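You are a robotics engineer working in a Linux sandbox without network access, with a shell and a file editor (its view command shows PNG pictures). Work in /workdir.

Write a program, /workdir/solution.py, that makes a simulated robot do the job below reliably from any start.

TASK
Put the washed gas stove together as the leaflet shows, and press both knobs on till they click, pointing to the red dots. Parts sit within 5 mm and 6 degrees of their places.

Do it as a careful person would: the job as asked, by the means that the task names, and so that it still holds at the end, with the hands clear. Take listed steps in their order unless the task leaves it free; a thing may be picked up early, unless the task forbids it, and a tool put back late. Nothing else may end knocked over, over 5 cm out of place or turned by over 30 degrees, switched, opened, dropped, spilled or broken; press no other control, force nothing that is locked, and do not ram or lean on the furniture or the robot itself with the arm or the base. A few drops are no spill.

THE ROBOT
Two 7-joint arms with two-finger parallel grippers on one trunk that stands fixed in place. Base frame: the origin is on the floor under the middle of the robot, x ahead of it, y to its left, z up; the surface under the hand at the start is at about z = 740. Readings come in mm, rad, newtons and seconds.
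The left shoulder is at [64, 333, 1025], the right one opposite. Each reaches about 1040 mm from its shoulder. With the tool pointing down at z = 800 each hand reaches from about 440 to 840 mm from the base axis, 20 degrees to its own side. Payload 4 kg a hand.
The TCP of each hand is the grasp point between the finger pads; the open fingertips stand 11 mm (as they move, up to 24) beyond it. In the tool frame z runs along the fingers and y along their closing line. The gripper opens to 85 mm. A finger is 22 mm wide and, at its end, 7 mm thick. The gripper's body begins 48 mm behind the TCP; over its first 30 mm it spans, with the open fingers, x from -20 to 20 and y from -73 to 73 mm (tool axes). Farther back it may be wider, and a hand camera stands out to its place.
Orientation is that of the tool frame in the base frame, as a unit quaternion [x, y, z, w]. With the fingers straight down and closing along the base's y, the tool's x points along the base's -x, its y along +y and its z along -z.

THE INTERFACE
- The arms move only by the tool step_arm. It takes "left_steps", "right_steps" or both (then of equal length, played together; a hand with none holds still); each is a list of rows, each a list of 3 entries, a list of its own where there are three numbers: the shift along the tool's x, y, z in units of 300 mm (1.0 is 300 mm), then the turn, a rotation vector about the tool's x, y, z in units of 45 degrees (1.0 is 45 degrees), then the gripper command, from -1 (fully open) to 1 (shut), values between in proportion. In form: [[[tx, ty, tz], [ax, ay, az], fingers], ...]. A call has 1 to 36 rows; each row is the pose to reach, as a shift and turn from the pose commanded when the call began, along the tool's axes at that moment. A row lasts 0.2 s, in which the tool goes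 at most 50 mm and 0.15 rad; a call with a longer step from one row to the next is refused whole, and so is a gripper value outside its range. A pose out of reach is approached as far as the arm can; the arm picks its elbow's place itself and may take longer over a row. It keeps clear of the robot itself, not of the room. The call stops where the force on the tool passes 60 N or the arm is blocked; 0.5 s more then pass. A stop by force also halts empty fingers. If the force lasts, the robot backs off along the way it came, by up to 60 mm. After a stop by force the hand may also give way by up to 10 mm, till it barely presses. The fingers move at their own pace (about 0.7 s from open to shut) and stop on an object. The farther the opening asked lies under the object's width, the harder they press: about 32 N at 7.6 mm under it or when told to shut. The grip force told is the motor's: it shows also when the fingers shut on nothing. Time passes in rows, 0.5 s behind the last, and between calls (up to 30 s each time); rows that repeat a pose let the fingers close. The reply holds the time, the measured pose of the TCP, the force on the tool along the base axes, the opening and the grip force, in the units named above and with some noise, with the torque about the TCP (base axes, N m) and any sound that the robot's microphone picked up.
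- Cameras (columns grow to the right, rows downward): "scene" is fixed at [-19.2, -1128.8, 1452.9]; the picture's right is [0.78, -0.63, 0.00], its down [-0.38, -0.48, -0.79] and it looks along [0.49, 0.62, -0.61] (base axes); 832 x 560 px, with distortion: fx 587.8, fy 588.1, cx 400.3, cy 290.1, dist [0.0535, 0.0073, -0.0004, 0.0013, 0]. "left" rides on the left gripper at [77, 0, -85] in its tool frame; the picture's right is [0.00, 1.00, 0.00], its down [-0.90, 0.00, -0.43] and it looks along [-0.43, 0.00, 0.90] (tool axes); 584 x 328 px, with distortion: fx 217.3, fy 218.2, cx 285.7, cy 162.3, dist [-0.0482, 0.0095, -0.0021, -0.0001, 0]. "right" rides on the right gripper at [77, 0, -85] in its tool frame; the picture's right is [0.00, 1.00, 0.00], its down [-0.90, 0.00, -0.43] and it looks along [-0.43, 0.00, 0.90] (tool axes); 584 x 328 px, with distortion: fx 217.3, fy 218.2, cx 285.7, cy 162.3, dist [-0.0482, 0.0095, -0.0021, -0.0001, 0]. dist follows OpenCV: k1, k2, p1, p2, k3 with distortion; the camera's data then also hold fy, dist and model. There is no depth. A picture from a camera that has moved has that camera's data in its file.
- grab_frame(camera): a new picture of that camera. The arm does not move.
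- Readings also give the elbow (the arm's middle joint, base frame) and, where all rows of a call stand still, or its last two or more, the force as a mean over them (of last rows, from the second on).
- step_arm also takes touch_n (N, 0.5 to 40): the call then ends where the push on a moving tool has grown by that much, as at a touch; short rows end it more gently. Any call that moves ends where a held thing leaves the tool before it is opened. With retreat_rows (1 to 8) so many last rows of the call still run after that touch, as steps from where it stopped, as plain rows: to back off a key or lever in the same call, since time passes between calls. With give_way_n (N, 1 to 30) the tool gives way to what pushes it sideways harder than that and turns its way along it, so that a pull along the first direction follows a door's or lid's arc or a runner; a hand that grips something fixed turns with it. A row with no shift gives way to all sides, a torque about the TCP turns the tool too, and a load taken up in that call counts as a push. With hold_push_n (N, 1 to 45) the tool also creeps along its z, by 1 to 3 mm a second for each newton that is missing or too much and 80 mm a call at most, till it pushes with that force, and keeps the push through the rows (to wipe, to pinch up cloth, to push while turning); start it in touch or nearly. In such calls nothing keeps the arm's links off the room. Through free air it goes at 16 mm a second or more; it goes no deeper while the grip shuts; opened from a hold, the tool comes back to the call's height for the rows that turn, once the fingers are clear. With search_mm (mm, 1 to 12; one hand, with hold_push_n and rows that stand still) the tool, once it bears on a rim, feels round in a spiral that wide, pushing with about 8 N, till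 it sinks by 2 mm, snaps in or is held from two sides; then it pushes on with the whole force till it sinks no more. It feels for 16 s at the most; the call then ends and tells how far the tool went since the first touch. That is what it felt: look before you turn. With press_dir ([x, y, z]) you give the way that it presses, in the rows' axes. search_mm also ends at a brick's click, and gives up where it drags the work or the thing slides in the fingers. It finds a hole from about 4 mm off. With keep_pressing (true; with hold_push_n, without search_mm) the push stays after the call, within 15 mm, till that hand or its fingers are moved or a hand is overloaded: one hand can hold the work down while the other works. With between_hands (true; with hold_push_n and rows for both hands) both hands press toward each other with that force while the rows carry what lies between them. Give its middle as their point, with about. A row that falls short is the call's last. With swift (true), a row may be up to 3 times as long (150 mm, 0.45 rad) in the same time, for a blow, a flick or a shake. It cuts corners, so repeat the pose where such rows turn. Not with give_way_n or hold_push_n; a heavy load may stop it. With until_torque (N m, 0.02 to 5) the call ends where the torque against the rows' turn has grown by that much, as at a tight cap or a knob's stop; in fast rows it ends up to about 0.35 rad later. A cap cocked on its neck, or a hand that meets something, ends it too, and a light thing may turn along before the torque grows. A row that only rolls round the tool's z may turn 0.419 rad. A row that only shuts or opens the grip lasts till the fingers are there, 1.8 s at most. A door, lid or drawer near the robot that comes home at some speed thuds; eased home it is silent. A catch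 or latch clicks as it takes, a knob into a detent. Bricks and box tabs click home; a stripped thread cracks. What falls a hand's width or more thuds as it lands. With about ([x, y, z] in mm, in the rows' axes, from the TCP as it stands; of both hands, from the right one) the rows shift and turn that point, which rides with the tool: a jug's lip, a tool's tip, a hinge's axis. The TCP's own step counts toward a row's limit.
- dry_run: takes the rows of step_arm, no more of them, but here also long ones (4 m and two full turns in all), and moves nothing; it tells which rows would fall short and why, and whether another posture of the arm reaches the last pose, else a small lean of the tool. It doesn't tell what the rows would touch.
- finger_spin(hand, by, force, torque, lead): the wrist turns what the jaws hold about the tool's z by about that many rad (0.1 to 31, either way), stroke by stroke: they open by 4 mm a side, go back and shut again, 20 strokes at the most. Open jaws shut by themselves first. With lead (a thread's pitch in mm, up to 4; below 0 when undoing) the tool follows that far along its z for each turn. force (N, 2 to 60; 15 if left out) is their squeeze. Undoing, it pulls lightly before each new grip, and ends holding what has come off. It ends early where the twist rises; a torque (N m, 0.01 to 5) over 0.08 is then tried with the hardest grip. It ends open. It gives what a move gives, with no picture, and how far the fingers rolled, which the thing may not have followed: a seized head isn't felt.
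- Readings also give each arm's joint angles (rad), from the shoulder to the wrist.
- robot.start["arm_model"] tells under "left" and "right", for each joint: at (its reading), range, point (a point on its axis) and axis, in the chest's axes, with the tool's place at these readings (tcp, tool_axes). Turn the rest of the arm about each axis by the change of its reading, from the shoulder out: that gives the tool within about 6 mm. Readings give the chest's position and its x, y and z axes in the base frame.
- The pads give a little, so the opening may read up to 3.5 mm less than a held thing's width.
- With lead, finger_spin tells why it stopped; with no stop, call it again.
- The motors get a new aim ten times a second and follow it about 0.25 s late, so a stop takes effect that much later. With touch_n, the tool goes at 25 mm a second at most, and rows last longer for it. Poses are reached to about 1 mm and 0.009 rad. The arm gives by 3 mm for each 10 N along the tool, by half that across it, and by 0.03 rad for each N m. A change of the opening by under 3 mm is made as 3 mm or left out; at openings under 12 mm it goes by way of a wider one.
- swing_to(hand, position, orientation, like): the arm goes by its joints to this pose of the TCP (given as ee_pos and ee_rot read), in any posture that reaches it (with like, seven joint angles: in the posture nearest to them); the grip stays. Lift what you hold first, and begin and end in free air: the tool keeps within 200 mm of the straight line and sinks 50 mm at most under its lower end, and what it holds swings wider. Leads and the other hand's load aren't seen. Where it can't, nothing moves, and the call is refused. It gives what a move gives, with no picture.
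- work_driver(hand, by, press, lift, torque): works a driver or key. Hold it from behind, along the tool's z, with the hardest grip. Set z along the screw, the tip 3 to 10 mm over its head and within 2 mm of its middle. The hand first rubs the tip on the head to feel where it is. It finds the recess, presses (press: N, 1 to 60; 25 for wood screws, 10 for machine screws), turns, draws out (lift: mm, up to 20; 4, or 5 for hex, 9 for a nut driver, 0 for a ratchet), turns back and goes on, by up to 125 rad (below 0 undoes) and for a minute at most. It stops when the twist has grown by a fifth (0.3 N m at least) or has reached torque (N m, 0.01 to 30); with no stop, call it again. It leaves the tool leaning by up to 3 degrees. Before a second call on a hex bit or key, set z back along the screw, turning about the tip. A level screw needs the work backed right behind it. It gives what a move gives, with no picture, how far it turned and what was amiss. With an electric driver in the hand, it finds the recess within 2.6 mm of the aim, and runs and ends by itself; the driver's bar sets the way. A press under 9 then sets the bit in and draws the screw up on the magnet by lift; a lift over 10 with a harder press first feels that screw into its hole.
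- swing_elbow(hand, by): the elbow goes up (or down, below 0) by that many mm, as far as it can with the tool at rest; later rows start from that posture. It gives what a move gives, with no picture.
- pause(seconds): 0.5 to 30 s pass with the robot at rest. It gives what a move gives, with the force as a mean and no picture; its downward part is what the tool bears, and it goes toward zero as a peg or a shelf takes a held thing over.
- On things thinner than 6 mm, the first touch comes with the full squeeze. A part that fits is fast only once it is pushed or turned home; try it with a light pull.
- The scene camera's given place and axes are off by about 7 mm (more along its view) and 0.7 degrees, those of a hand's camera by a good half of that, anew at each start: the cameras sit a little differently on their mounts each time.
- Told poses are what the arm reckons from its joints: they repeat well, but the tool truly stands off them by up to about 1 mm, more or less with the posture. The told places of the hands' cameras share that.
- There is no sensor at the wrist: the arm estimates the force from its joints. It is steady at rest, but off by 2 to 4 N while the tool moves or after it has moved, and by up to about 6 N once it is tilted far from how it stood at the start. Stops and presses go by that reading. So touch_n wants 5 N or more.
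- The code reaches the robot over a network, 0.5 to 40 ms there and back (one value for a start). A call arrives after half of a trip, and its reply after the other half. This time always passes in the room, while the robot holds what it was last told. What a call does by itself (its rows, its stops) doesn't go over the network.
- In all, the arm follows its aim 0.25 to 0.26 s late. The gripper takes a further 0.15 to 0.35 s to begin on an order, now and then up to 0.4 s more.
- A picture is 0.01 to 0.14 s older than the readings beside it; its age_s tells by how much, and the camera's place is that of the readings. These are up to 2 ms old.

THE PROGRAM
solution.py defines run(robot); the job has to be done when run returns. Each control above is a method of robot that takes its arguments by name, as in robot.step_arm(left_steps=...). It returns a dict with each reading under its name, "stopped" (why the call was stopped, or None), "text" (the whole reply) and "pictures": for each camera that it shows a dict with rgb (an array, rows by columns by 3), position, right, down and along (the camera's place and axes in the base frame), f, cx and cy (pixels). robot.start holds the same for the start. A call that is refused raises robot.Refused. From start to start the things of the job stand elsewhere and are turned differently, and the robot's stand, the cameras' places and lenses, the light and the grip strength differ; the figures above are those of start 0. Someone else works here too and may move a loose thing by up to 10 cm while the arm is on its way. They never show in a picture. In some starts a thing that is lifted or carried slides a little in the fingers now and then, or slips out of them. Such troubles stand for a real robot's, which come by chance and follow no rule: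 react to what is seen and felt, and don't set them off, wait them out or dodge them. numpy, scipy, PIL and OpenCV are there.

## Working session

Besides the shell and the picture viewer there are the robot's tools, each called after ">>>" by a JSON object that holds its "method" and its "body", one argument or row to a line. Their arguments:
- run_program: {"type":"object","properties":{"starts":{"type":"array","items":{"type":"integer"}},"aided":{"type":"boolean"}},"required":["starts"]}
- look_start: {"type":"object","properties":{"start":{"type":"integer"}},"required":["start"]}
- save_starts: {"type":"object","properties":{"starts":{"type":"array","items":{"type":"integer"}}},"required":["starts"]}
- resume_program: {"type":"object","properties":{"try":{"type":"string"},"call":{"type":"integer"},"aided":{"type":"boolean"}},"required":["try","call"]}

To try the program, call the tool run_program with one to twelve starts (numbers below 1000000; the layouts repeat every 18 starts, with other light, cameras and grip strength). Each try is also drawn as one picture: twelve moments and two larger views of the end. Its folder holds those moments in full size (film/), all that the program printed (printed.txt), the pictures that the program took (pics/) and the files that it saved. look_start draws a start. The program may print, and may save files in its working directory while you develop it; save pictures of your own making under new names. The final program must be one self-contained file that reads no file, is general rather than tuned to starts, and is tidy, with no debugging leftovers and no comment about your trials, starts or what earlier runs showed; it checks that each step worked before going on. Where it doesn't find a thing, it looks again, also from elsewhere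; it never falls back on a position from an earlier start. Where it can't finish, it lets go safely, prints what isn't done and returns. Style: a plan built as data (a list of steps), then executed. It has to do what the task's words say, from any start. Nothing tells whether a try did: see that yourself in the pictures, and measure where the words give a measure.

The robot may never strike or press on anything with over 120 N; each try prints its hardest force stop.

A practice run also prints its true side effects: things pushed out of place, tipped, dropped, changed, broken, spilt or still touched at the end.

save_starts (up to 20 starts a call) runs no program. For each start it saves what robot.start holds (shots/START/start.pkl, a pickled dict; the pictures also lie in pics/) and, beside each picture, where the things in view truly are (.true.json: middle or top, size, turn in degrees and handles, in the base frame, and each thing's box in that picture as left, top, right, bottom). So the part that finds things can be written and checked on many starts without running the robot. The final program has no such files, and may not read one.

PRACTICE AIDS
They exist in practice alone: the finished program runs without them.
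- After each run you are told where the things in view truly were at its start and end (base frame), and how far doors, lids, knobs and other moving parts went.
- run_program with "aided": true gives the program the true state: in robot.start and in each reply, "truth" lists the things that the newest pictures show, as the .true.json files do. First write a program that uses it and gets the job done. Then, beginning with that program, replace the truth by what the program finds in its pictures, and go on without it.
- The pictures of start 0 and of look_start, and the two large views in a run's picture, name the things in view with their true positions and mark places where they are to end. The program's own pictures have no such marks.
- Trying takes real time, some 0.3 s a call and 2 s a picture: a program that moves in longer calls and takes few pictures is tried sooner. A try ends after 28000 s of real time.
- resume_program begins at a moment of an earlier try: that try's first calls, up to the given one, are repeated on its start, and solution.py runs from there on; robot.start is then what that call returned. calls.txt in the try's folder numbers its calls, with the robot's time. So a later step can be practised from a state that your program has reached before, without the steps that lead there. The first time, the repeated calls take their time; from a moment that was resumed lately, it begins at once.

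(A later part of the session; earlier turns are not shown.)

```bash
cd /workdir; cut -c1-220 runs/012_start1/log.txt
```

```text
   22 p007 stove [ 475.3 -341.4  814.6] -0.28 [-0.6  5.7  2.7] [1.5 1.8 2.1]
   27 p008 over [497.3  78.5 744.1] ['small burner cap 0.99 [374. 128. 744.]', 'knob 0.94 [588. 154. 744.]', 'pan support 0.84 [581.  19. 744.]', 'drip tray 0.68 [397.  -6. 745.]', 'small burner head 0.61 [483. 143. 744.
   34 p009 over [ 493.3 -761.5  744.1] ['large burner cap 0.99 [ 375. -812.  744.]', 'drip tray 0.95 [ 421. -684.  745.]', 'knob 0.94 [ 581. -875.  744.]', 'pan support 0.82 [ 597. -740.  744.]', 'large burner head 0.80 
   42 p010 over [396.8  -6.4 744.6] ['small burner cap 0.82 [374. 127. 744.]', 'small burner head 0.75 [483. 143. 744.]', 'drip tray 0.74 [398.  -6. 743.]', 'pan support 0.53 [581.  18. 744.]']
   42 p010 grasp drip tray (array([354.3,  37.5, 774.8]), 45, 0)
   54 p012  load drip tray gap 4.8 steady 0.84 [-0.7  1.7  1.4] slid 0.73 [-2.1  0.1  4.2] [ 1.5 -0.   0. ]  true-est [-0.4 -0.1  1.2] tilt 0
   58 p013  load drip tray gap 4.8 steady 0.78 [-1.  -0.7  1.2] slid 0.80 [-1.1 -0.8  1.6] [ 0.3  0.4 -0. ]  true-est [-2.3 -0.1  2.2] tilt 0
   61 p014  load drip tray gap 4.8 steady 0.81 [-0.   0.2  0.6] slid 0.80 [0.  0.1 0.8] [0.3 0.5 0. ]  true-est [-2.  -0.6  2.1] tilt 1
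   61 p014  aim 0.94 [-0.9  0.6  0. ]
   65 p015  load drip tray gap 4.8 steady 0.78 [ 0.  -0.1  0.2] slid 0.81 [ 0.  -0.2  0.3] [-0.   0.6 -0. ]  true-est [-2.6 -0.1  2.1] tilt 1
   68 p015  down [-0.5 -0.8 -2.8] [-0.5, -0.4, 1.9] None None yaw 45
   73 p016  seat ('0.72', array([-0.9,  1.6, -1.4]), np.float64(-0.0), 'true-est [-1.1 -1.2  1.3] tilt 0')
   77 p017 over [ 420.7 -683.9  744.6] ['large burner cap 0.97 [ 374. -812.  744.]', 'large burner head 0.95 [ 479. -846.  744.]', 'knob 0.89 [ 581. -875.  744.]', 'drip tray 0.86 [ 420. -683.  744.]', 'pan support 0.55 
   77 p017 grasp drip tray (array([ 435.9, -742.6,  775.9]), 15, 0)
   89 p019  load drip tray gap 4.8 steady 0.96 [-1.4 -1.4  0.7] slid 0.96 [-1.5 -1.3  1.1] [-0.3  0.3  0. ]  true-est [-0.2 -0.5 -0.2] tilt 0
   93 p020  load drip tray gap 4.8 steady 0.70 [-0.5  0.2  1.6] slid 0.81 [-0.2 -0.3  0.9] [ 1.7 -0.  -0. ] SLID true-est [-0.6 -0.1  0.9] tilt 1
   95 p021  load drip tray gap 4.8 steady 0.82 [0.  0.  0.3] slid 0.81 [-1.1  1.   2.2] [-1.3  0.4  0. ]  true-est [-0.5 -0.1  1.1] tilt 0
   95 p021  aim 0.97 [ 1.   0.1 -0. ]
  100 p022  load drip tray gap 4.8 steady 0.80 [-0.3 -0.   0.6] slid 0.82 [-0.2 -0.1  0.4] [ 0.2 -0.  -0. ]  true-est [-0.7 -0.7  0.5] tilt 0
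  102 p022  down [ 0.6 -0.5  0.1] [0.6, 0.7, 1.9] stopped in row 8 (right hand): the force on the tool changed None yaw 14
  107 p023  seat ('0.45', array([2.5, 2.3, 0. ]), np.float64(-0.0), 'true-est [-1.2 -2.9 -0.1] tilt 0')
  110 p024 over [ 479.2 -846.1  744.1] ['large burner cap 0.98 [ 374. -811.  744.]', 'large burner head 0.98 [ 480. -846.  745.]', 'knob 0.93 [ 581. -875.  744.]', 'pan support 0.83 [ 597. -740.  743.]']
  110 p024 grasp large burner head (array([ 479.5, -846. ,  777.1]), 15, 0)
  122 p026  load large burner head gap 56.8 steady 0.76 [-0.8  0.4  0.5] slid 0.80 [-1.6  0.3  1.1] [ 0.8 -0.9 -0. ]  true-est [-0.  -0.6  0.3] tilt 0
  130 p027  load large burner head gap 56.8 steady 0.69 [-0.2 -0.   0.1] slid 0.72 [-1.   0.1  0.8] [-0.3 -0.8  0. ]  true-est [-1.1  0.   0.4] tilt 0
  132 p028  load large burner head gap 56.8 steady 0.72 [ 0.1 -0.  -0. ] slid 0.74 [-0.2 -0.1  0.2] [ 0.3 -0.3  0. ]  true-est [-1.1 -0.2  0.4] tilt 1
  132 p028  aim 0.86 [-0.8  0.6  0. ]
  137 p029  load large burner head gap 56.8 steady 0.61 [ 0.1  0.1 -0.3] slid 0.70 [-1.5  0.1  0.9] [ 0.4 -1.7 -0. ] SLID true-est [-1.5 -0.9  2. ] tilt 0
  139 p029  down [ 0.5 -0.2 -1.2] [-0.8, 1.5, 2.3] stopped in row 7 (right hand): the force on the tool changed None yaw 15
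  144 p030  seat ('0.87', array([-1.6, -0.3,  0.5]), np.float64(-0.0), 'true-est [-0.3 -0.3 -0.6] tilt 0')
  148 p031 over [483.5 142.6 743.7] ['small burner cap 0.99 [373. 128. 744.]', 'knob 0.92 [587. 154. 744.]', 'small burner head 0.83 [482. 144. 744.]', 'pan support 0.81 [580.  19. 743.]']
  148 p031 grasp small burner head (array([482.3, 143.6, 778.6]), 45, 0)
  160 p033  load small burner head gap 46.0 steady 0.66 [-2.   0.3  1.8] slid 0.71 [-3.5  0.4  3. ] [-0.4 -1.3  0. ]  true-est [-0.  -1.   0.8] tilt 0
  167 p034  load small burner head gap 45.6 steady 0.74 [ 0.1 -0.1  0.1] slid 0.79 [-1.1 -0.1  1.1] [-0.1 -1.3 -0. ]  true-est [ 0.  -0.8  1.1] tilt 0
  169 p035  load small burner head gap 45.6 steady 0.76 [-0.6  0.   0.3] slid 0.79 [-1.6  0.1  1.1] [-0.1 -1.   0. ]  true-est [-0.8 -0.8  1.2] tilt 1
  169 p035  aim 0.94 [0.1 0.3 0. ]
  174 p036  load small burner head gap 45.6 steady 0.73 [ 0.2  0.  -0.1] slid 0.76 [-0.7  0.1  0.7] [-0.4 -1.2 -0. ]  true-est [-0.4 -0.7  0.9] tilt 1
  176 p036  down [-0.   0.4 -1.1] [-0.7, -2.1, 0.5] stopped in row 7 (right hand): the force on the tool changed None yaw 45
  182 p037  seat ('0.91', array([-0.7, -0.2,  0.9]), np.float64(-0.0), 'true-est [-0.   0.6 -1. ] tilt 0')
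  184 p038 over [ 374.4 -810.7  744.2] ['large burner cap 0.98 [ 375. -812.  744.]', 'pan support 0.57 [ 597. -741.  744.]']
  184 p038 grasp large burner cap (array([ 374.8, -811.8,  766.9]), 15, 0)
  196 p040  load large burner cap gap 58.8 steady 0.79 [-0.9  0.5  0.7] slid 0.91 [-2.4  0.3  1.6] [-0.4  2.7 -0. ] SLID true-est [-2.8 -1.  -1.1] tilt 0
  203 p041  load large burner cap gap 58.8 steady 0.81 [-1.  0.  1.] slid 0.83 [-1.   0.   1.1] [0.1 0.7 0. ]  true-est [-4.  -1.2 -0.7] tilt 3
  205 p042  load large burner cap gap 58.8 steady 0.82 [-0.4  0.   0.3] slid 0.79 [-0.   0.  -0.2] [0.7 0.7 0. ]  true-est [-4.1 -1.  -0.4] tilt 3
  205 p042  aim 0.85 [ 0.2  0.3 -0. ]
  208 p043  load large burner cap gap 58.8 steady 0.81 [-0.2 -0.1  0.5] slid 0.83 [ 3.4 -0.1 -4.3] [ 0.4  4.7 -0. ] SLID true-est [-1.1 -1.  -4.9] tilt 3
  210 p044  load large burner cap gap 58.8 steady 0.88 [-0.2 -0.1 -0.2] slid 0.88 [-1.5  0.4  1.5] [-0.8 -1.5  0.1]  true-est [-0.9 -0.6 -4.4] tilt 7
  212 p044  down [-0.3 -0.7  4.6] [0.9, 1.3, 0.2] stopped in row 4 (right hand): the force on the tool changed None yaw 15
  229 p044  search [ 3.6 -1.3  4.1] [-0.6, 5.8, 6.3] None None yaw 19
  231 p044 PRINT fit the large burner cap on the left: the large burner cap did not go down on its seat
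  233 p045  load large burner cap gap 58.8 steady 0.48 [ 1.7 -0.  -0.4] slid 0.79 [1.  0.1 2.4] [-0.2  0.5  0. ] SLID true-est [-0.6  0.1 -1.6] tilt 0
  234 p046  load large burner cap gap 58.8 steady 0.85 [-0.1 -0.1  0.1] slid 0.88 [ 0.  -0.2 -0.1] [-0.3  0.4  0. ]  true-est [-1.3 -0.5 -2.6] tilt 0
  234 p046  aim 0.76 [1.6 0.1 0. ]
  238 p047  load large burner cap gap 58.8 steady 0.82 [-0.4  0.2  0.2] slid 0.77 [-1.3 -0.2  4.4] [  0.7 -10.9  -0.1]  true-est [-1.1 -0.6 -2. ] tilt 1
  240 p047  down [0.3 0.5 1.5] [0.9, 0.1, 0.8] stopped in row 6 (right hand): the force on the tool changed None yaw 15
  246 p048  seat ('0.86', array([ 0.4, -0.1,  0.2]), np.float64(-0.0), 'true-est [-1.3 -0.5 -0.3] tilt 0')
  249 p049 over [372.9 127.6 744.1] ['small burner cap 0.98 [374. 127. 744.]', 'pan support 0.78 [580.  18. 744.]']
  249 p049 grasp small burner cap (array([373.9, 127. , 769.1]), 45, 0)
  260 p051  load small burner cap gap 48.0 steady 0.83 [-0.2  0.4 -0.5] slid 0.89 [-1.9  0.   1.5] [ 1.3 -3.5 -0. ] SLID true-est [-0.7 -0.8 -0.5] tilt 0
  267 p052  load small burner cap gap 48.0 steady 0.98 [ 0.5  0.1 -0.3] slid 0.98 [ 1.4  0.2 -1.4] [-0.8  2.4 -0.1]  true-est [-0.3 -1.  -0.1] tilt 4
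  269 p053  load small burner cap gap 48.0 steady 0.67 [-0.  -0.  -0.3] slid 0.86 [-2.8  0.2  1.3] [0.3 7.2 0. ] SLID true-est [-3.4 -3.8  1.4] tilt 4
  269 p053  aim 0.85 [-0.   0.6  0. ]
  275 p054  load small burner cap gap 48.0 steady 0.69 [-0.4  0.4 -0.3] slid 0.75 [ 2.8 -0.3 -1.3] [-1.1 -2.2  0.1]  true-est [-3.6 -4.6  0.9] tilt 3
  278 p055  load small burner cap gap 48.0 steady 0.71 [ 0.1 -0.5  0.2] slid 0.71 [ 3.2 -0.4 -1.9] [-2.2 -3.9  0.2] SLID true-est [-0.7 -0.7 -0.8] tilt 4
  282 p056  load small burner cap gap 48.0 steady 0.58 [-0.2 -0.6  1.3] slid 0.93 [-0.8 -0.1  0.6] [1.6 8.6 0. ] SLID true-est [-2.3 -2.1 -0.6] tilt 1
  284 p056  down [1.  0.9 0.5] [1.3, 0.2, -0.4] stopped in row 7 (right hand): the force on the tool changed None yaw 45
  290 p057  seat ('0.85', array([-1. , -0.3, -0.1]), np.float64(0.0), 'true-est [-0.7 -0.3 -0. ] tilt 0')
  294 p058 over [580.5  18.1 744.4] ['knob 0.91 [587. 155. 744.]', 'pan support 0.85 [580.  19. 744.]']
  294 p058 grasp pan support (array([613.5,  57. , 801.9]), 48, 0)
  306 p060  load pan support gap 3.6 steady 0.72 [-0.3 -0.  -0.1] slid 0.72 [-0.3  0.1 -0.1] [ 0.3 -0.2  0.3]  true-est [ 0.  -0.1 -0.5] tilt 0
  311 p061  load pan support gap 3.6 steady 0.71 [0.2 0.3 0.1] slid 0.71 [0.3 0.5 0.1] [ 0.4 -0.2 -0.1]  true-est [-0.   0.1 -0.3] tilt 0
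  314 p062  load pan support gap 3.6 steady 0.72 [0.1 0.3 0. ] slid 0.74 [0.1 0.6 0. ] [ 0.6 -0.1  0.3]  true-est [ 0.5 -0.  -0.5] tilt 0
  314 p062  aim 0.99 [-1.2  0.2  0. ]
  317 p063  load pan support gap 3.6 steady 0.71 [ 0.  -0.3  0. ] slid 0.73 [ 0.   0.1 -0. ] [ 0.7 -0.1  0.3]  true-est [ 0.3  0.4 -0.2] tilt 0
  320 p063  down [ 0.1 -0.4  0.7] [0.3, -0.3, -2.5] stopped in row 8 (right hand): the force on the tool changed None yaw 45
  325 p064  seat ('0.46', array([ 1.8,  2. , -2.9]), np.float64(46.5), 'true-est [-3.7 -0.6  3.3] tilt 0')
  330 p065 over [ 596.9 -740.7  743.9] ['knob 0.91 [ 581. -875.  744.]', 'pan support 0.80 [ 597. -740.  744.]']
  330 p065 grasp pan support (array([ 639.6, -713.2,  801.9]), 32, 0)
  341 p067  load pan support gap 4.0 steady 0.65 [-0.3  0.7  0.1] slid 0.66 [-0.3  1.   0.1] [ 0.6 -0.   0.4]  true-est [ 0.2 -0.2 -0.4] tilt 0
  346 p068  load pan support gap 3.6 steady 0.73 [ 0.1 -0.2  0.1] slid 0.74 [0.1 0.1 0.1] [ 0.7 -0.1  0.2]  true-est [ 0.3 -0.  -0.1] tilt 0
  349 p069  load pan support gap 3.6 steady 0.73 [ 0.1 -0.2  0. ] slid 0.71 [ 0. -0.  0.] [ 0.5 -0.   0.1]  true-est [ 0.  -0.2  0.2] tilt 0
  349 p069  aim 0.99 [-0.6 -0.2  0. ]
  352 p070  load pan support gap 3.6 steady 0.73 [-0.1  0.1 -0. ] slid 0.72 [-0.1  0.3 -0. ] [ 0.4 -0.1  0.1]  true-est [0.2 0.1 0.2] tilt 0
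  355 p070  down [ 0.3 -0.1  0.6] [-0.4, 0.2, -1.0] stopped in row 9 (right hand): the force on the tool changed None yaw 45
  360 p071  seat ('0.61', array([2.9, 1.8, 0.3]), np.float64(44.9), 'true-est [-0.5 -0.4  0.2] tilt 0')
  364 p072 over [587.4 155.  743.8] ['knob 0.93 [587. 155. 744.]']
  364 p072 grasp knob None
  364 p072 grasp knob (array([586. , 154. , 771.9]), 39, 8)
  375 p074  load knob gap 34.8 steady 0.81 [-0.   0.3  0.8] slid 0.77 [-0.2  0.4  1.2] [-0.1  1.2  0.2]  true-est [ 0.4  0.3 -1.7] tilt 0
  381 p075  load knob gap 34.8 steady 0.82 [-0.1 -0.2  0.4] slid 0.82 [-0.1 -0.2  0.6] [0.4 1.  0.8]  true-est [-0.4  0.6 -0.4] tilt 1
  392 p076 over [397.1  -7.2 745. ] ['knob 0.93 [397.  -7. 744.]']
  392 p076 grasp knob (array([397.5,  -6.8, 783.7]), 29, 0)
  404 p078  load knob gap 10.0 steady 0.73 [-0.1  0.2  0. ] slid 0.77 [ 0.3 -0.1 -3.2] [  0.8 -11.1  -0.2] SLID true-est [ 2.1  0.8 -2.8] tilt 1
  408 p079  load knob gap 10.0 steady 0.72 [-0.   0.1  0.2] slid 0.81 [-1.1  0.2 10.4] [ 0.3 26.1  0.5] SLID true-est [-2.9 -0.3  8.2] tilt 11
  411 p080  load knob gap 10.0 steady 0.85 [ 0.4 -0.2 -0.2] slid 0.69 [-5.3  0.4  4.8] [-1.5 11.6  0.5]  true-est [-6.1  0.1  5.8] tilt 15
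  411 p080  aim 0.97 [-0.1 -0.1  0. ]
  415 p081  load knob gap 10.0 steady 0.83 [-0.2 -0.  -0.2] slid 0.64 [-6.8  0.5  6.4] [-1.3 10.5  0.2]  true-est [-6.1 -0.2  5.5] tilt 15
  418 p081  down [ 0.7 -0.1  4.2] [0.2, 2.5, 1.9] stopped in row 7 (right hand): the force on the tool changed None yaw 0
  436 p081  search [ 4.5  0.5 -3. ] [-0.1, -3.7, 10.9] None None yaw 0
  436 p081  press [ 345.7 -295.6  857.8] [-4.0, -4.3, 19.6] None
  437 p081  press [ 347.  -295.4  854.5] [-6.3, -5.1, 23.4] None
  437 p081 PRINT fit the knob on the left: the knob did not click
  437 p081 PRINT fit the knob on the left: there is no way to put the knob down
  437 p081 PRINT fit the knob on the left: there is no way to put the knob down
  437 p081 PRINT fit the knob on the left: there is no way to put the knob down
  437 p081 PRINT fit the knob on the left: there is no way to put the knob down
  437 p081 PRINT fit the knob on the left: there is no way to put the knob down
  444 p082  load knob gap 10.0 steady 0.69 [ 1.2  0.4 -0.4] slid 0.72 [-4.1  0.8 -0.1] [-0.6 11.5  0.8] SLID true-est [-11.7  -7.8   6.1] tilt 7
  457 p082 PRINT Not done: fit the knob on the left; fit the knob on the right
```

View /workdir/runs/012_start1/film.png

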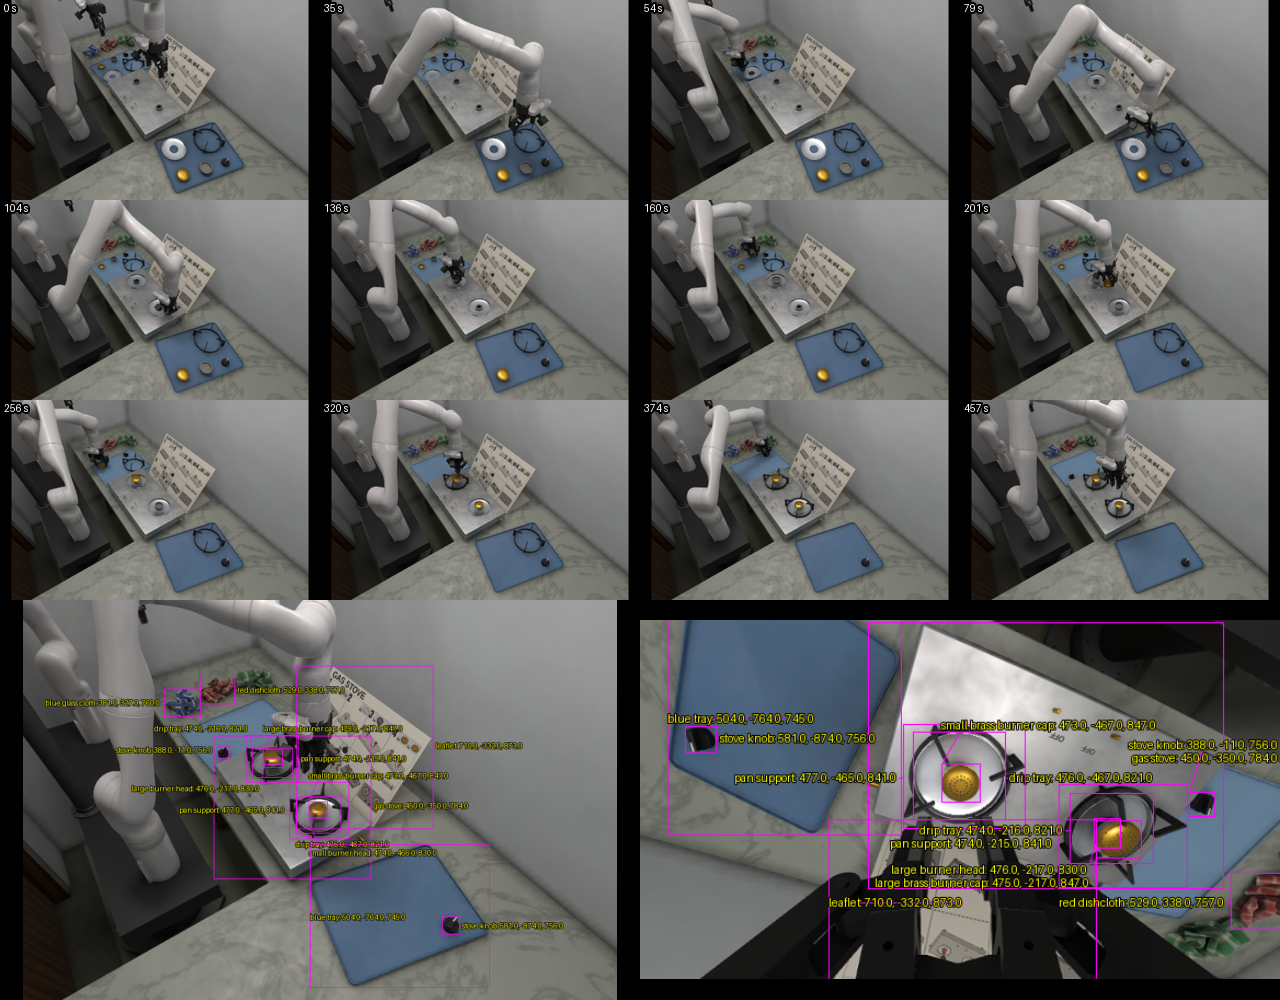

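```bash
cd /workdir && wc -l src/*.py dev/*.py && cat src/a_head.py src/b_shapes.py src/c_parts.py
```

```text
   74 src/a_head.py
   53 src/b_shapes.py
   94 src/c_parts.py
  292 src/d_see.py
  122 src/e_arm.py
  456 src/f_job.py
   36 dev/ba.py
   62 dev/base.py
   30 dev/collect.py
   22 dev/e1.py
   47 dev/e2.py
   27 dev/e3.py
   51 dev/e4.py
   41 dev/e5.py
   38 dev/e6.py
   43 dev/e7.py
   41 dev/e8.py
   33 dev/ev1.py
   83 dev/geo.py
   52 dev/hook.py
   38 dev/lib.py
   17 dev/mont.py
   20 dev/t.py
 1772 total
"""Put the washed gas stove together as its leaflet shows.

The right arm does all the work and its hand camera does all the seeing. Lengths are in
mm and angles in degrees. A pose of a part is that of the middle of its underside.
"""
from dataclasses import dataclass, field

import cv2
import numpy as np
from scipy.optimize import least_squares
from scipy.spatial.transform import Rotation

X, Y, Z = np.eye(3)


# ----------------------------------------------------------------------------- geometry

def turn(axis, angle):
    """Matrix of a turn about a unit axis."""
    return Rotation.from_rotvec(np.radians(angle) * axis).as_matrix()


def tilt(vector):
    """Matrix of a rotation vector in degrees."""
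    return Rotation.from_rotvec(np.radians(vector)).as_matrix()


def heading(angle):
    a = np.radians(angle)
    return np.stack([np.cos(a), np.sin(a), np.zeros_like(a)], -1)


def wrap(angle, period=360.0):
    return (angle + period / 2) % period - period / 2


def apart(a, b):
    """Horizontal distance."""
    return np.linalg.norm((np.asarray(a) - b)[..., :2], axis=-1)


@dataclass(frozen=True)
class Pose:
    p: np.ndarray
    R: np.ndarray = field(default_factory=lambda: np.eye(3))

    def __matmul__(self, other):
        return Pose(self.at(other.p), self.R @ other.R)

    def at(self, points):
        return self.p + np.asarray(points, float) @ self.R.T

    def inverse(self):
        return Pose(-self.R.T @ self.p, self.R.T)

    def shifted(self, by):
        return Pose(self.p + by, self.R)

    def nudged(self, x):
        """Shifted by x[:3] and turned about its own origin by x[3:6], along the outer axes."""
        return Pose(self.p + x[:3], tilt(x[3:6]) @ self.R)

    @property
    def yaw(self):
        return np.degrees(np.arctan2(self.R[1, 0] - self.R[0, 1], self.R[0, 0] + self.R[1, 1]))

    @property
    def slant(self):
        return np.degrees(np.arccos(np.clip(self.R[2, 2], -1, 1)))


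def level_pose(p, yaw=0.0):
    return Pose(np.asarray(p, float), turn(Z, yaw))


# ----------------------------------------------------------------------------- outlines

DARK, LIGHT, GOLD, ANY = range(4)       # what the inner side of an edge is, against its outer side


class Outline:
    """Sample points of a thing's edges.

    Each sample has an origin, a level outward direction and a profile of (outward, up)
    corners. The corner that stands out farthest as seen from the camera makes the edge.
    """

    def __init__(self, origin, out, profile, look):
        self.origin, self.out, self.profile, self.look = origin, out, profile, look
        self.along = np.cross(Z, out)

    def _arrays(self):
        return self.origin, self.out, self.profile, self.look

    def __add__(self, other):
        return Outline(*(np.concatenate(pair) for pair in zip(self._arrays(), other._arrays())))

    def thinned(self, step):
        return Outline(*(a[::step] for a in self._arrays()))

    def moved(self, by):
        return Outline(self.origin + by, *self._arrays()[1:])


def samples(origin, out, profile, look):
    corners = np.array((profile + profile[-1:] * 3)[:4], float)
    return Outline(origin, out, np.tile(corners, (len(out), 1, 1)), np.full(len(out), look))


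def rim(profile, look, count=60):
    """Outer edge of a round thing with a profile of (radius, height) corners."""
    out = heading(np.arange(count) * 360.0 / count)
    return samples(0 * out, out, profile, look)


def bore(profile, look, count=60):
    """Inner edge of a round thing."""
    out = heading(np.arange(count) * 360.0 / count)
    return samples(0 * out, -out, [(-r, h) for r, h in profile], look)


def spoke(angle, start, end, profile, look, count=8):
    """Both long edges of a radial bar with a profile of (half width, height) corners."""
    origin = np.linspace(start, end, count)[:, None] * heading(angle)
    sides = [samples(origin, np.tile(heading(angle + a), (count, 1)), profile, look) for a in (90.0, -90.0)]
    return sides[0] + sides[1]


# ----------------------------------------------------------------------------- the things

@dataclass(frozen=True)
class Grip:
    """Where the fingers take a part."""
    width: float            # of what lies between the pads
    opening: float          # on the way down
    tips: float             # height of the fingertips over the part's underside
    beside: float = 0.0     # from the part's axis, along the closing line
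    ahead: float = 0.0      # from the part's axis, away from the camera
    step: float = 15.0      # the hand may be turned against the part in such steps
    lean: float = 0.0       # and may lean by so much


@dataclass(frozen=True, eq=False)
class Kind:
    name: str
    radius: float
    height: float
    body: Outline           # edges that look the same at any yaw
    colour: str
    face: np.ndarray        # points that show that colour
    sure: float             # the score from which a sighting is believed
    bulk: np.ndarray        # posts (x, y, top, radius) that the hand keeps clear of
    grip: Grip
    seat: float             # height of its underside over the stove's top, once fitted
    entry: float            # height of its underside when it first meets the stove
    aside: float = 0.0      # held so far ahead of its seat, it leaves the seat in view
    marks: Outline = None   # edges that tell its yaw
    period: float = 0.0     # after such a turn it looks the same; 0 if it is round

    @property
    def outline(self):
        return self.body + self.marks if self.marks else self.body


def spots(height, *radii, step=24.0):
    return np.concatenate([r * heading(np.arange(0.0, 360, step)) + height * Z for r in radii])


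def posts(tops, radius):
    tops = np.atleast_2d(tops)
    return np.column_stack([tops, np.full(len(tops), radius)])


def burner_head(name, r):
    return Kind(name, r, 26, rim([(r - 0.4, 26)], ANY) + bore([(r - 3.9, 25)], LIGHT),
                "grey", spots(25, 0.4 * r, r - 2.5), 0.5, posts(26 * Z, r),
                Grip(2 * r, 2 * r + 20, tips=13, lean=40), seat=2.5, entry=11.5, aside=48)


def burner_cap(name, r):
    return Kind(name, r, 20, rim([(r, 5.5), (r, 13), (0.8 * r, 16)], GOLD),
                "gold", spots(15, 0.8 * r), 0.68, posts(20 * Z, r),
                Grip(2 * r, 2 * r + 20, tips=4, lean=40), seat=22.5, entry=28.5, aside=58)


DRIP_TRAY = Kind("drip tray", 62, 13, rim([(62.3, 12.8)], ANY, 75) + bore([(22.3, 1.4)], ANY),
                 "grey", spots(2, 32, 48), 0.58, posts(spots(13, 60, step=12), 3),
                 Grip(4, 18, tips=7.5, beside=61.3, lean=8), seat=0, entry=11.5)
LARGE_HEAD, SMALL_HEAD = burner_head("large burner head", 28.5), burner_head("small burner head", 23)
LARGE_CAP, SMALL_CAP = burner_cap("large burner cap", 29.5), burner_cap("small burner cap", 24)
ARMS = [spoke(a, 40, 76, [(2, 42), (2, 52)], DARK) for a in (0.0, 90.0, 180.0, 270.0)]
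SUPPORT = Kind("pan support", 80, 52,
               rim([(70.7, 1.2), (70.7, 8)], DARK) + bore([(64.9, 1.2), (64.9, 8)], DARK),
               "black", spots(6, 68), 0.5,
               np.vstack([posts(spots(8, 68, step=12), 4), posts(spots(52, 40, 52, 64, 76, step=90), 5)]),
               Grip(4, 24, tips=34, ahead=50, step=90, lean=24), seat=0, entry=13,
               marks=sum(ARMS[1:], ARMS[0]), period=90)
KNOB = Kind("knob", 18, 24, rim([(17.7, 0), (17.7, 12)], DARK), "black", spots(8, 12), 0.7, posts(24 * Z, 18),
            Grip(10, 26, tips=15, step=360), seat=2.5, entry=15, aside=24,
            marks=spoke(0.0, 4.5, 15, [(1.75, 24)], LIGHT), period=360)
KNOB_BY_BASE = Grip(35, 55, tips=3.5, lean=40)
KINDS = (DRIP_TRAY, LARGE_HEAD, SMALL_HEAD, LARGE_CAP, SMALL_CAP, SUPPORT, KNOB)

# The stove's frame lies on its top, midway between the sockets, with x to the back.
LEFT, RIGHT = 1, -1
COUNTER_Z = 740.0
TRAY_FLOOR = 4.0
STOVE_HEIGHT = 74.5
STOVE_MIDDLE, STOVE_HALF = np.array([-25.0, 0]), np.array([125.0, 228])
LEAFLET_FROM, LEAFLET_HALF, LEAFLET_RISE = 132.0, 240.0, 2.7
SOCKET_AT = {side: np.array([0, 125.0 * side, 0]) for side in (LEFT, RIGHT)}
STEM_AT = {side: np.array([-123, 45.0 * side, 0]) for side in (LEFT, RIGHT)}
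SOCKET_HEIGHT = 11.5
SOCKET = {LEFT: rim([(15.0, SOCKET_HEIGHT)], DARK, 40), RIGHT: rim([(12.2, SOCKET_HEIGHT)], DARK, 40)}
STEM = rim([(3, 1.5), (3, 13), (1.8, 14)], GOLD, 24)
STOVE = (SOCKET[LEFT].moved(SOCKET_AT[LEFT]) + SOCKET[RIGHT].moved(SOCKET_AT[RIGHT])
         + STEM.moved(STEM_AT[LEFT]) + STEM.moved(STEM_AT[RIGHT]))
STOVE_BULK = np.vstack([posts([p + SOCKET_HEIGHT * Z for p in SOCKET_AT.values()], 20),
                        posts([p + 14 * Z for p in STEM_AT.values()], 3),
                        posts([70, -240, -35], 12)])
```

```bash
cd /workdir && cat src/d_see.py
```

```text
# ----------------------------------------------------------------------------- the hand

CAMERA_AT = np.array([77.0, 0, -85])


def tip_length(gap):
    """How far the fingertips stand beyond the TCP at this opening."""
    return 24.3 - 57 + np.sqrt(57 ** 2 - (gap / 2 - 5) ** 2)


def hand_solids(gap):
    """Corners of convex solids that hold the fingers, their links and the palm (tool frame)."""
    y, t = gap / 2, tip_length(gap)
    finger = ((y - 0.5, t - 1), (y + 8, t - 1), (y + 16, t - 36), (y - 0.5, t - 45))
    link = ((y + 1, t - 43), (y + 14, t - 39), (y + 33, t - 43), (y / 2 + 50, -50), (60, -75), (5, -75))
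    solids = [[(x, side * a, b) for x in (-half, half) for a, b in corners]
              for side in (1, -1) for half, corners in ((12, finger), (19, link))]
    solids.append([(x, a, b) for x in (-20, 20) for a in (-35, 35) for b in (-56, -80)])
    return [np.array(s, float) for s in solids]


def hand_points(gap):
    """Points all over the hand, its camera and the wrist (tool frame)."""
    camera = np.array([(x, y, z) for x in (58, 98) for y in (-48, 48) for z in (-74, -110)], float)
    wrist = np.concatenate([48 * heading(np.arange(0.0, 360, 60)) + z * Z for z in (-80, -300)])
    points = []
    for solid in hand_solids(gap) + [camera, wrist]:
        a, b = np.triu_indices(len(solid))
        points.append((solid[a] + solid[b]) / 2)
    return np.concatenate(points)


# ----------------------------------------------------------------------------- seeing

class View:
    """A picture of the hand camera without its distortion, with maps of its edges."""

    SIZE = (640, 360)

    def __init__(self, picture, tool, gap, mount):
        self.tool, self.gap, self.f = tool, gap, picture["f"]
        self.middle = np.array(self.SIZE) / 2
        axes = np.array([picture["right"], picture["down"], picture["along"]], float).T
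        self.told = Pose(tool.at(CAMERA_AT), Rotation.from_matrix(axes).as_matrix())
        self.camera = self.told @ mount
        lens = np.array([[self.f, 0, picture["cx"]], [0, picture.get("fy", self.f), picture["cy"]], [0, 0, 1]])
        ideal = np.array([[self.f, 0, self.middle[0]], [0, self.f, self.middle[1]], [0, 0, 1]])
        u, v = cv2.initUndistortRectifyMap(lens, np.array(picture.get("dist", [0] * 5), float), None,
                                           ideal, self.SIZE, cv2.CV_32FC1)
        rgb = np.asarray(picture["rgb"], np.float32)
        self.rgb = cv2.GaussianBlur(cv2.remap(rgb, u, v, cv2.INTER_CUBIC, borderMode=cv2.BORDER_REPLICATE),
                                    (0, 0), 0.6)
        self.free = ((u > 2) & (v > 2) & (u < rgb.shape[1] - 3) & (v < rgb.shape[0] - 3)).astype(np.uint8)
        for solid in hand_solids(gap):
            self.hide(tool.at(solid))
        self._map_edges()

    def _map_edges(self):
        red, green, blue = self.rgb.transpose(2, 0, 1)
        grey = (red + green + blue) / 3
        self.tones = np.dstack([-grey, grey, 0.15 * (red + green) - blue, self.rgb])
        self.level = cv2.GaussianBlur(grey, (0, 0), 2) + 15
        soft = cv2.GaussianBlur(self.tones, (0, 0), 0.6)
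        du, dv = (cv2.Sobel(soft, cv2.CV_32F, *d, scale=1 / 8) / self.level[..., None] for d in ((1, 0), (0, 1)))
        slope = du + 1j * dv
        power = du ** 2 + dv ** 2 + 0.015 ** 2
        self.edges = np.dstack([-slope[..., :3] / np.sqrt(power[..., :3]),
                                (slope[..., 3:] ** 2).sum(2) / power[..., 3:].sum(2)])
        warmth, tint = ((red + green) / 2 - blue) / (grey + 10), np.abs(red - green) / (grey + 10)
        shade = grey / np.median(grey[self.free > 0])
        self.colours = {"gold": (warmth > 0.25) & (tint < 0.6 * warmth),
                        "black": (shade < 0.6) & (np.abs(warmth) < 0.35) & (tint < 0.25),
                        "grey": (shade > 0.3) & (np.abs(warmth) < 0.22) & (tint < 0.22)}

    def pixels(self, points, camera=None):
        q = (camera or self.camera).inverse().at(points)
        return self.middle + self.f * q[..., :2] / np.maximum(q[..., 2:], 5)

    def hide(self, points):
        """Leave out the part of the picture that a convex solid covers."""
        cv2.fillConvexPoly(self.free, cv2.convexHull(np.round(self.pixels(points)).astype(np.int32)), 0)

    def cells(self, uv):
        """Row and column of the nearest pixels, and whether they show the room."""
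        col = np.clip(np.rint(uv[..., 0]), 0, self.SIZE[0] - 1).astype(np.int32)
        row = np.clip(np.rint(uv[..., 1]), 0, self.SIZE[1] - 1).astype(np.int32)
        return row, col, self.free[row, col] > 0

    def sees(self, points):
        return self.cells(self.pixels(points))[2]

    def grain(self, point):
        """Size of a pixel at this point."""
        return np.linalg.norm(self.camera.p - point) / self.f

    def trace(self, outline, p, R, camera=None):
        """Pixels and outward normals of an outline, for one or many positions p."""
        camera = camera or self.camera
        eye = (camera.p - p) @ R
        beyond = eye @ outline.out.T - (outline.origin * outline.out).sum(1)
        spread = ((outline.profile[..., 0] - beyond[..., None])
                  / np.abs(eye[..., 2, None, None] - outline.profile[..., 1]))
        corner = outline.profile[np.arange(len(outline.out)), spread.argmax(-1)]
        axes = R.T @ camera.R
        q = (outline.origin + outline.out * corner[..., :1] + Z * corner[..., 1:] - eye[..., None, :]) @ axes
        along = outline.along @ axes
        normal = ((q[..., 2] * along[:, 1] - q[..., 1] * along[:, 2])
                  - 1j * (q[..., 2] * along[:, 0] - q[..., 0] * along[:, 2]))
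        normal *= -np.sign(eye[..., 2:]) / np.maximum(np.abs(normal), 1e-9)
        return self.middle + self.f * q[..., :2] / np.maximum(q[..., 2:], 5), normal

    def match(self, outline, p, R, strict=False):
        """How well the picture's edges follow the outline: 0 for chance, 1 at best.

        Strictly (for one position), an edge counts only if it lies right on the outline.
        """
        uv, normal = self.trace(outline, p, R)
        row, col, free = self.cells(uv)
        agree = (self.edges[row, col, outline.look] * np.where(outline.look == ANY, normal ** 2, normal).conj()).real
        if strict:
            found = self.nearest_edges(outline, uv, normal, 2)[0]
            agree = agree / (1 + (np.linalg.norm(found - uv, axis=1) / 1.3) ** 4)
        return (agree * free).sum(-1) / np.maximum(free.sum(-1), 0.7 * len(outline.out))

    def shows(self, colour, points):
        """The share of these points that have the colour."""
        row, col, free = self.cells(self.pixels(points))
        return (self.colours[colour][row, col] & free).sum(-1) / np.maximum(free.sum(-1), 3)

    def nearest_edges(self, outline, uv, normal, reach):
        """The strongest fitting edge within reach along each normal, and a weight for it."""
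        steps = np.arange(-reach - 0.75, reach + 0.76, 0.25)
        across = np.stack([normal.real, normal.imag], -1)
        line = (uv[:, None] + steps[:, None] * across[:, None]).astype(np.float32)
        tones = np.dstack([cv2.remap(self.tones[..., k:k + 3], line[..., 0], line[..., 1], cv2.INTER_CUBIC)
                           for k in (0, 3)])
        drop = tones[:, :-4] - tones[:, 4:]
        drop[..., ANY] = np.sqrt((drop[..., 3:] ** 2).mean(-1))
        index = np.arange(len(uv))
        drop = drop[index, :, outline.look]
        k = drop[:, 1:-1].argmax(1) + 1
        a, b, c = drop[index, k - 1], drop[index, k], drop[index, k + 1]
        offset = steps[k + 2] + 0.125 * (a - c) / np.minimum(a - 2 * b + c, -1e-6)
        found = uv + np.clip(offset, -reach, reach)[:, None] * across
        row, col, free = self.cells(found)
        strength = np.maximum(b, 0) / self.level[row, col]
        return found, across, free * (b >= a) * (b >= c) * strength ** 2 / (strength ** 2 + 0.04 ** 2)


def adjust(scene, leeway, reaches=(3, 2, 1.5, 1.5)):
    """Least-squares fit of outlines to the edges of pictures.

    scene(x) lists (view, camera, outline, pose) for the unknowns x, which are expected within
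    leeway of zero. Edges may all lie a little outside or inside; that is fitted too.
    """
    leeway = np.append(np.maximum(leeway, 1e-4), 0.3)
    x = np.zeros(len(leeway))

    def traced(x):
        return [(view, outline, *view.trace(outline, pose.p, pose.R, camera))
                for view, camera, outline, pose in scene(x[:-1])]

    for reach in reaches:
        edges = [view.nearest_edges(outline, uv, normal, reach) for view, outline, uv, normal in traced(x)]
        found, across, weight = (np.concatenate(part) for part in zip(*edges))

        def misfit(x):
            return ((np.concatenate([t[2] for t in traced(x)]) - found) * across).sum(1) + x[-1]

        error = misfit(x)
        slopes = np.stack([np.clip((misfit(x + 1e-3 * e) - error) / 1e-3, -50, 50) for e in np.eye(len(x))], 1)
        step = np.zeros(len(x))
        for scale in np.geomspace(reach / 2, reach / 5, 5):
            w = weight / (1 + ((error + slopes @ step) / scale) ** 2) ** 2 / 0.5 ** 2
            step = -np.linalg.solve((slopes.T * w) @ slopes + np.diag(leeway ** -2),
                                    (slopes.T * w) @ error + x * leeway ** -2)
        x += step
    return x[:-1]


def refine(view, outline, pose, leeway):
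    """The pose near this one that fits best; leeway is for shifts and turns along the base axes."""
    return pose.nudged(adjust(lambda x: [(view, None, outline, pose.nudged(x))], leeway))


def scan(view, outline, centre, reach, R=np.eye(3), count=1, spacing=15.0, where=None):
    """The best places for an outline on the level of centre, within reach of it."""
    step = 1.6 * view.grain(centre)
    line = step * np.arange(-int(reach / step) - 1, int(reach / step) + 2)
    grid = centre + (line[:, None, None] * X + line[None, :, None] * Y).reshape(-1, 3)
    uv = view.pixels(grid)
    grid = grid[(apart(grid, centre) < reach + step) & (np.abs(uv - view.middle) < view.middle).all(1)]
    if where:
        grid = grid[where(grid)]
    if not len(grid):
        return []
    few = outline.thinned(max(1, len(outline.out) // 30))
    score = np.concatenate([view.match(few, part, R) for part in np.array_split(grid, len(grid) // 1000 + 1)])
    best = []
    while len(best) < count and score.max() > 0.2:
        best.append(grid[score.argmax()])
        score[apart(grid, best[-1]) < spacing] = 0
    return best


@dataclass(eq=False)
class Sighting:
    kind: Kind
    pose: Pose
    view: View

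    def __post_init__(self):
        colour = self.view.shows(self.kind.colour, self.pose.at(self.kind.face))
        self.score = self.view.match(self.kind.outline, self.pose.p, self.pose.R, strict=True) * min(1, 0.4 + colour)

    @property
    def sure(self):
        return self.score > self.kind.sure


RESTING = (5, 5, 1, 0.3, 0.3, 5)        # leeway of a thing that stands on a known level


def examine(view, kind, p):
    """Fit a part that stands near p."""
    pose = refine(view, kind.body, Pose(p), RESTING)
    if kind.marks:
        poses = [level_pose(pose.p, yaw) for yaw in np.arange(0, kind.period, 4.0)]
        pose = max(poses, key=lambda q: view.match(kind.marks, q.p, q.R))
        pose = refine(view, kind.outline, pose, RESTING)
    return Sighting(kind, pose, view)


def candidates(view, kind, centre, reach, count=3, where=None):
    """Fits of a part that stands on the level of centre, the best first."""
    def likely(grid):
        coloured = view.shows(kind.colour, grid[:, None] + kind.face[::3]) > 0.5
        return coloured & where(grid) if where else coloured

    found = [examine(view, kind, p) for p in scan(view, kind.body, centre, reach, count=count, where=likely)]
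    return sorted(found, key=lambda s: -s.score)


def distinct(sightings):
    """The sure sightings, but only the best of those that show the same thing."""
    kept = []
    for s in sorted(sightings, key=lambda s: -s.score):
        if s.sure and all(apart(s.pose.p, k.pose.p) > min(s.kind.radius, k.kind.radius) for k in kept):
            kept.append(s)
    return kept


def find_stove(view):
    """The stove's pose from its two sockets and two stems, or None."""
    centre = view.tool.p * [1, 1, 0] + (COUNTER_Z + STOVE_HEIGHT) * Z
    lefts, rights = (scan(view, SOCKET[side], centre, 380, count=6) for side in (LEFT, RIGHT))
    span = apart(SOCKET_AT[LEFT], SOCKET_AT[RIGHT])
    poses = [level_pose((a + b) / 2, np.degrees(np.arctan2(b[0] - a[0], a[1] - b[1])))
             for a in lefts for b in rights if abs(apart(a, b) - span) < 15]
    poses = [refine(view, STOVE, pose, (4, 4, 6, 0.1, 0.1, 2)) for pose in poses]
    best = max(poses, key=lambda pose: view.match(STOVE, pose.p, pose.R), default=None)
    return best if best and view.match(STOVE, best.p, best.R) > 0.72 else None


def calibrate(views, stove):
    """The stove's pose and the camera's true seat on the hand, from views of the stove."""
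    seen = []
    for view in views:
        for side in (LEFT, RIGHT):
            for p in scan(view, SOCKET[side], stove.at(SOCKET_AT[side]), 22):
                pose = refine(view, SOCKET[side], Pose(p), (3, 3, 3, 0, 0, 0))
                if view.match(SOCKET[side], pose.p, pose.R, strict=True) > 0.75:
                    mouth = SOCKET_HEIGHT * Z
                    seen.append((view, SOCKET_AT[side] + mouth, view.pixels(pose.at(mouth))))
    if len(seen) < len(views) + 2:
        raise Mishap("too few clear views of the sockets")
    leeway = np.array([10, 10, 10, 0.1, 0.1, 3, 4, 4, 4, 0.5, 0.5, 0.5])

    def mount(x):
        return Pose(np.zeros(3)).nudged(x[6:])

    def misfit(x):
        errors = [view.pixels(stove.nudged(x).at(point), view.told @ mount(x)) - uv for view, point, uv in seen]
        return np.r_[np.ravel(errors) / 0.2, x / leeway]

    fit = least_squares(misfit, np.zeros(12), loss="soft_l1", f_scale=2, x_scale=leeway)
    if np.median(np.abs(fit.fun[:-12])) > 3:
        raise Mishap("the views of the stove do not agree")
    found = stove.nudged(fit.x)
    return level_pose(found.p, found.yaw), mount(fit.x)
```

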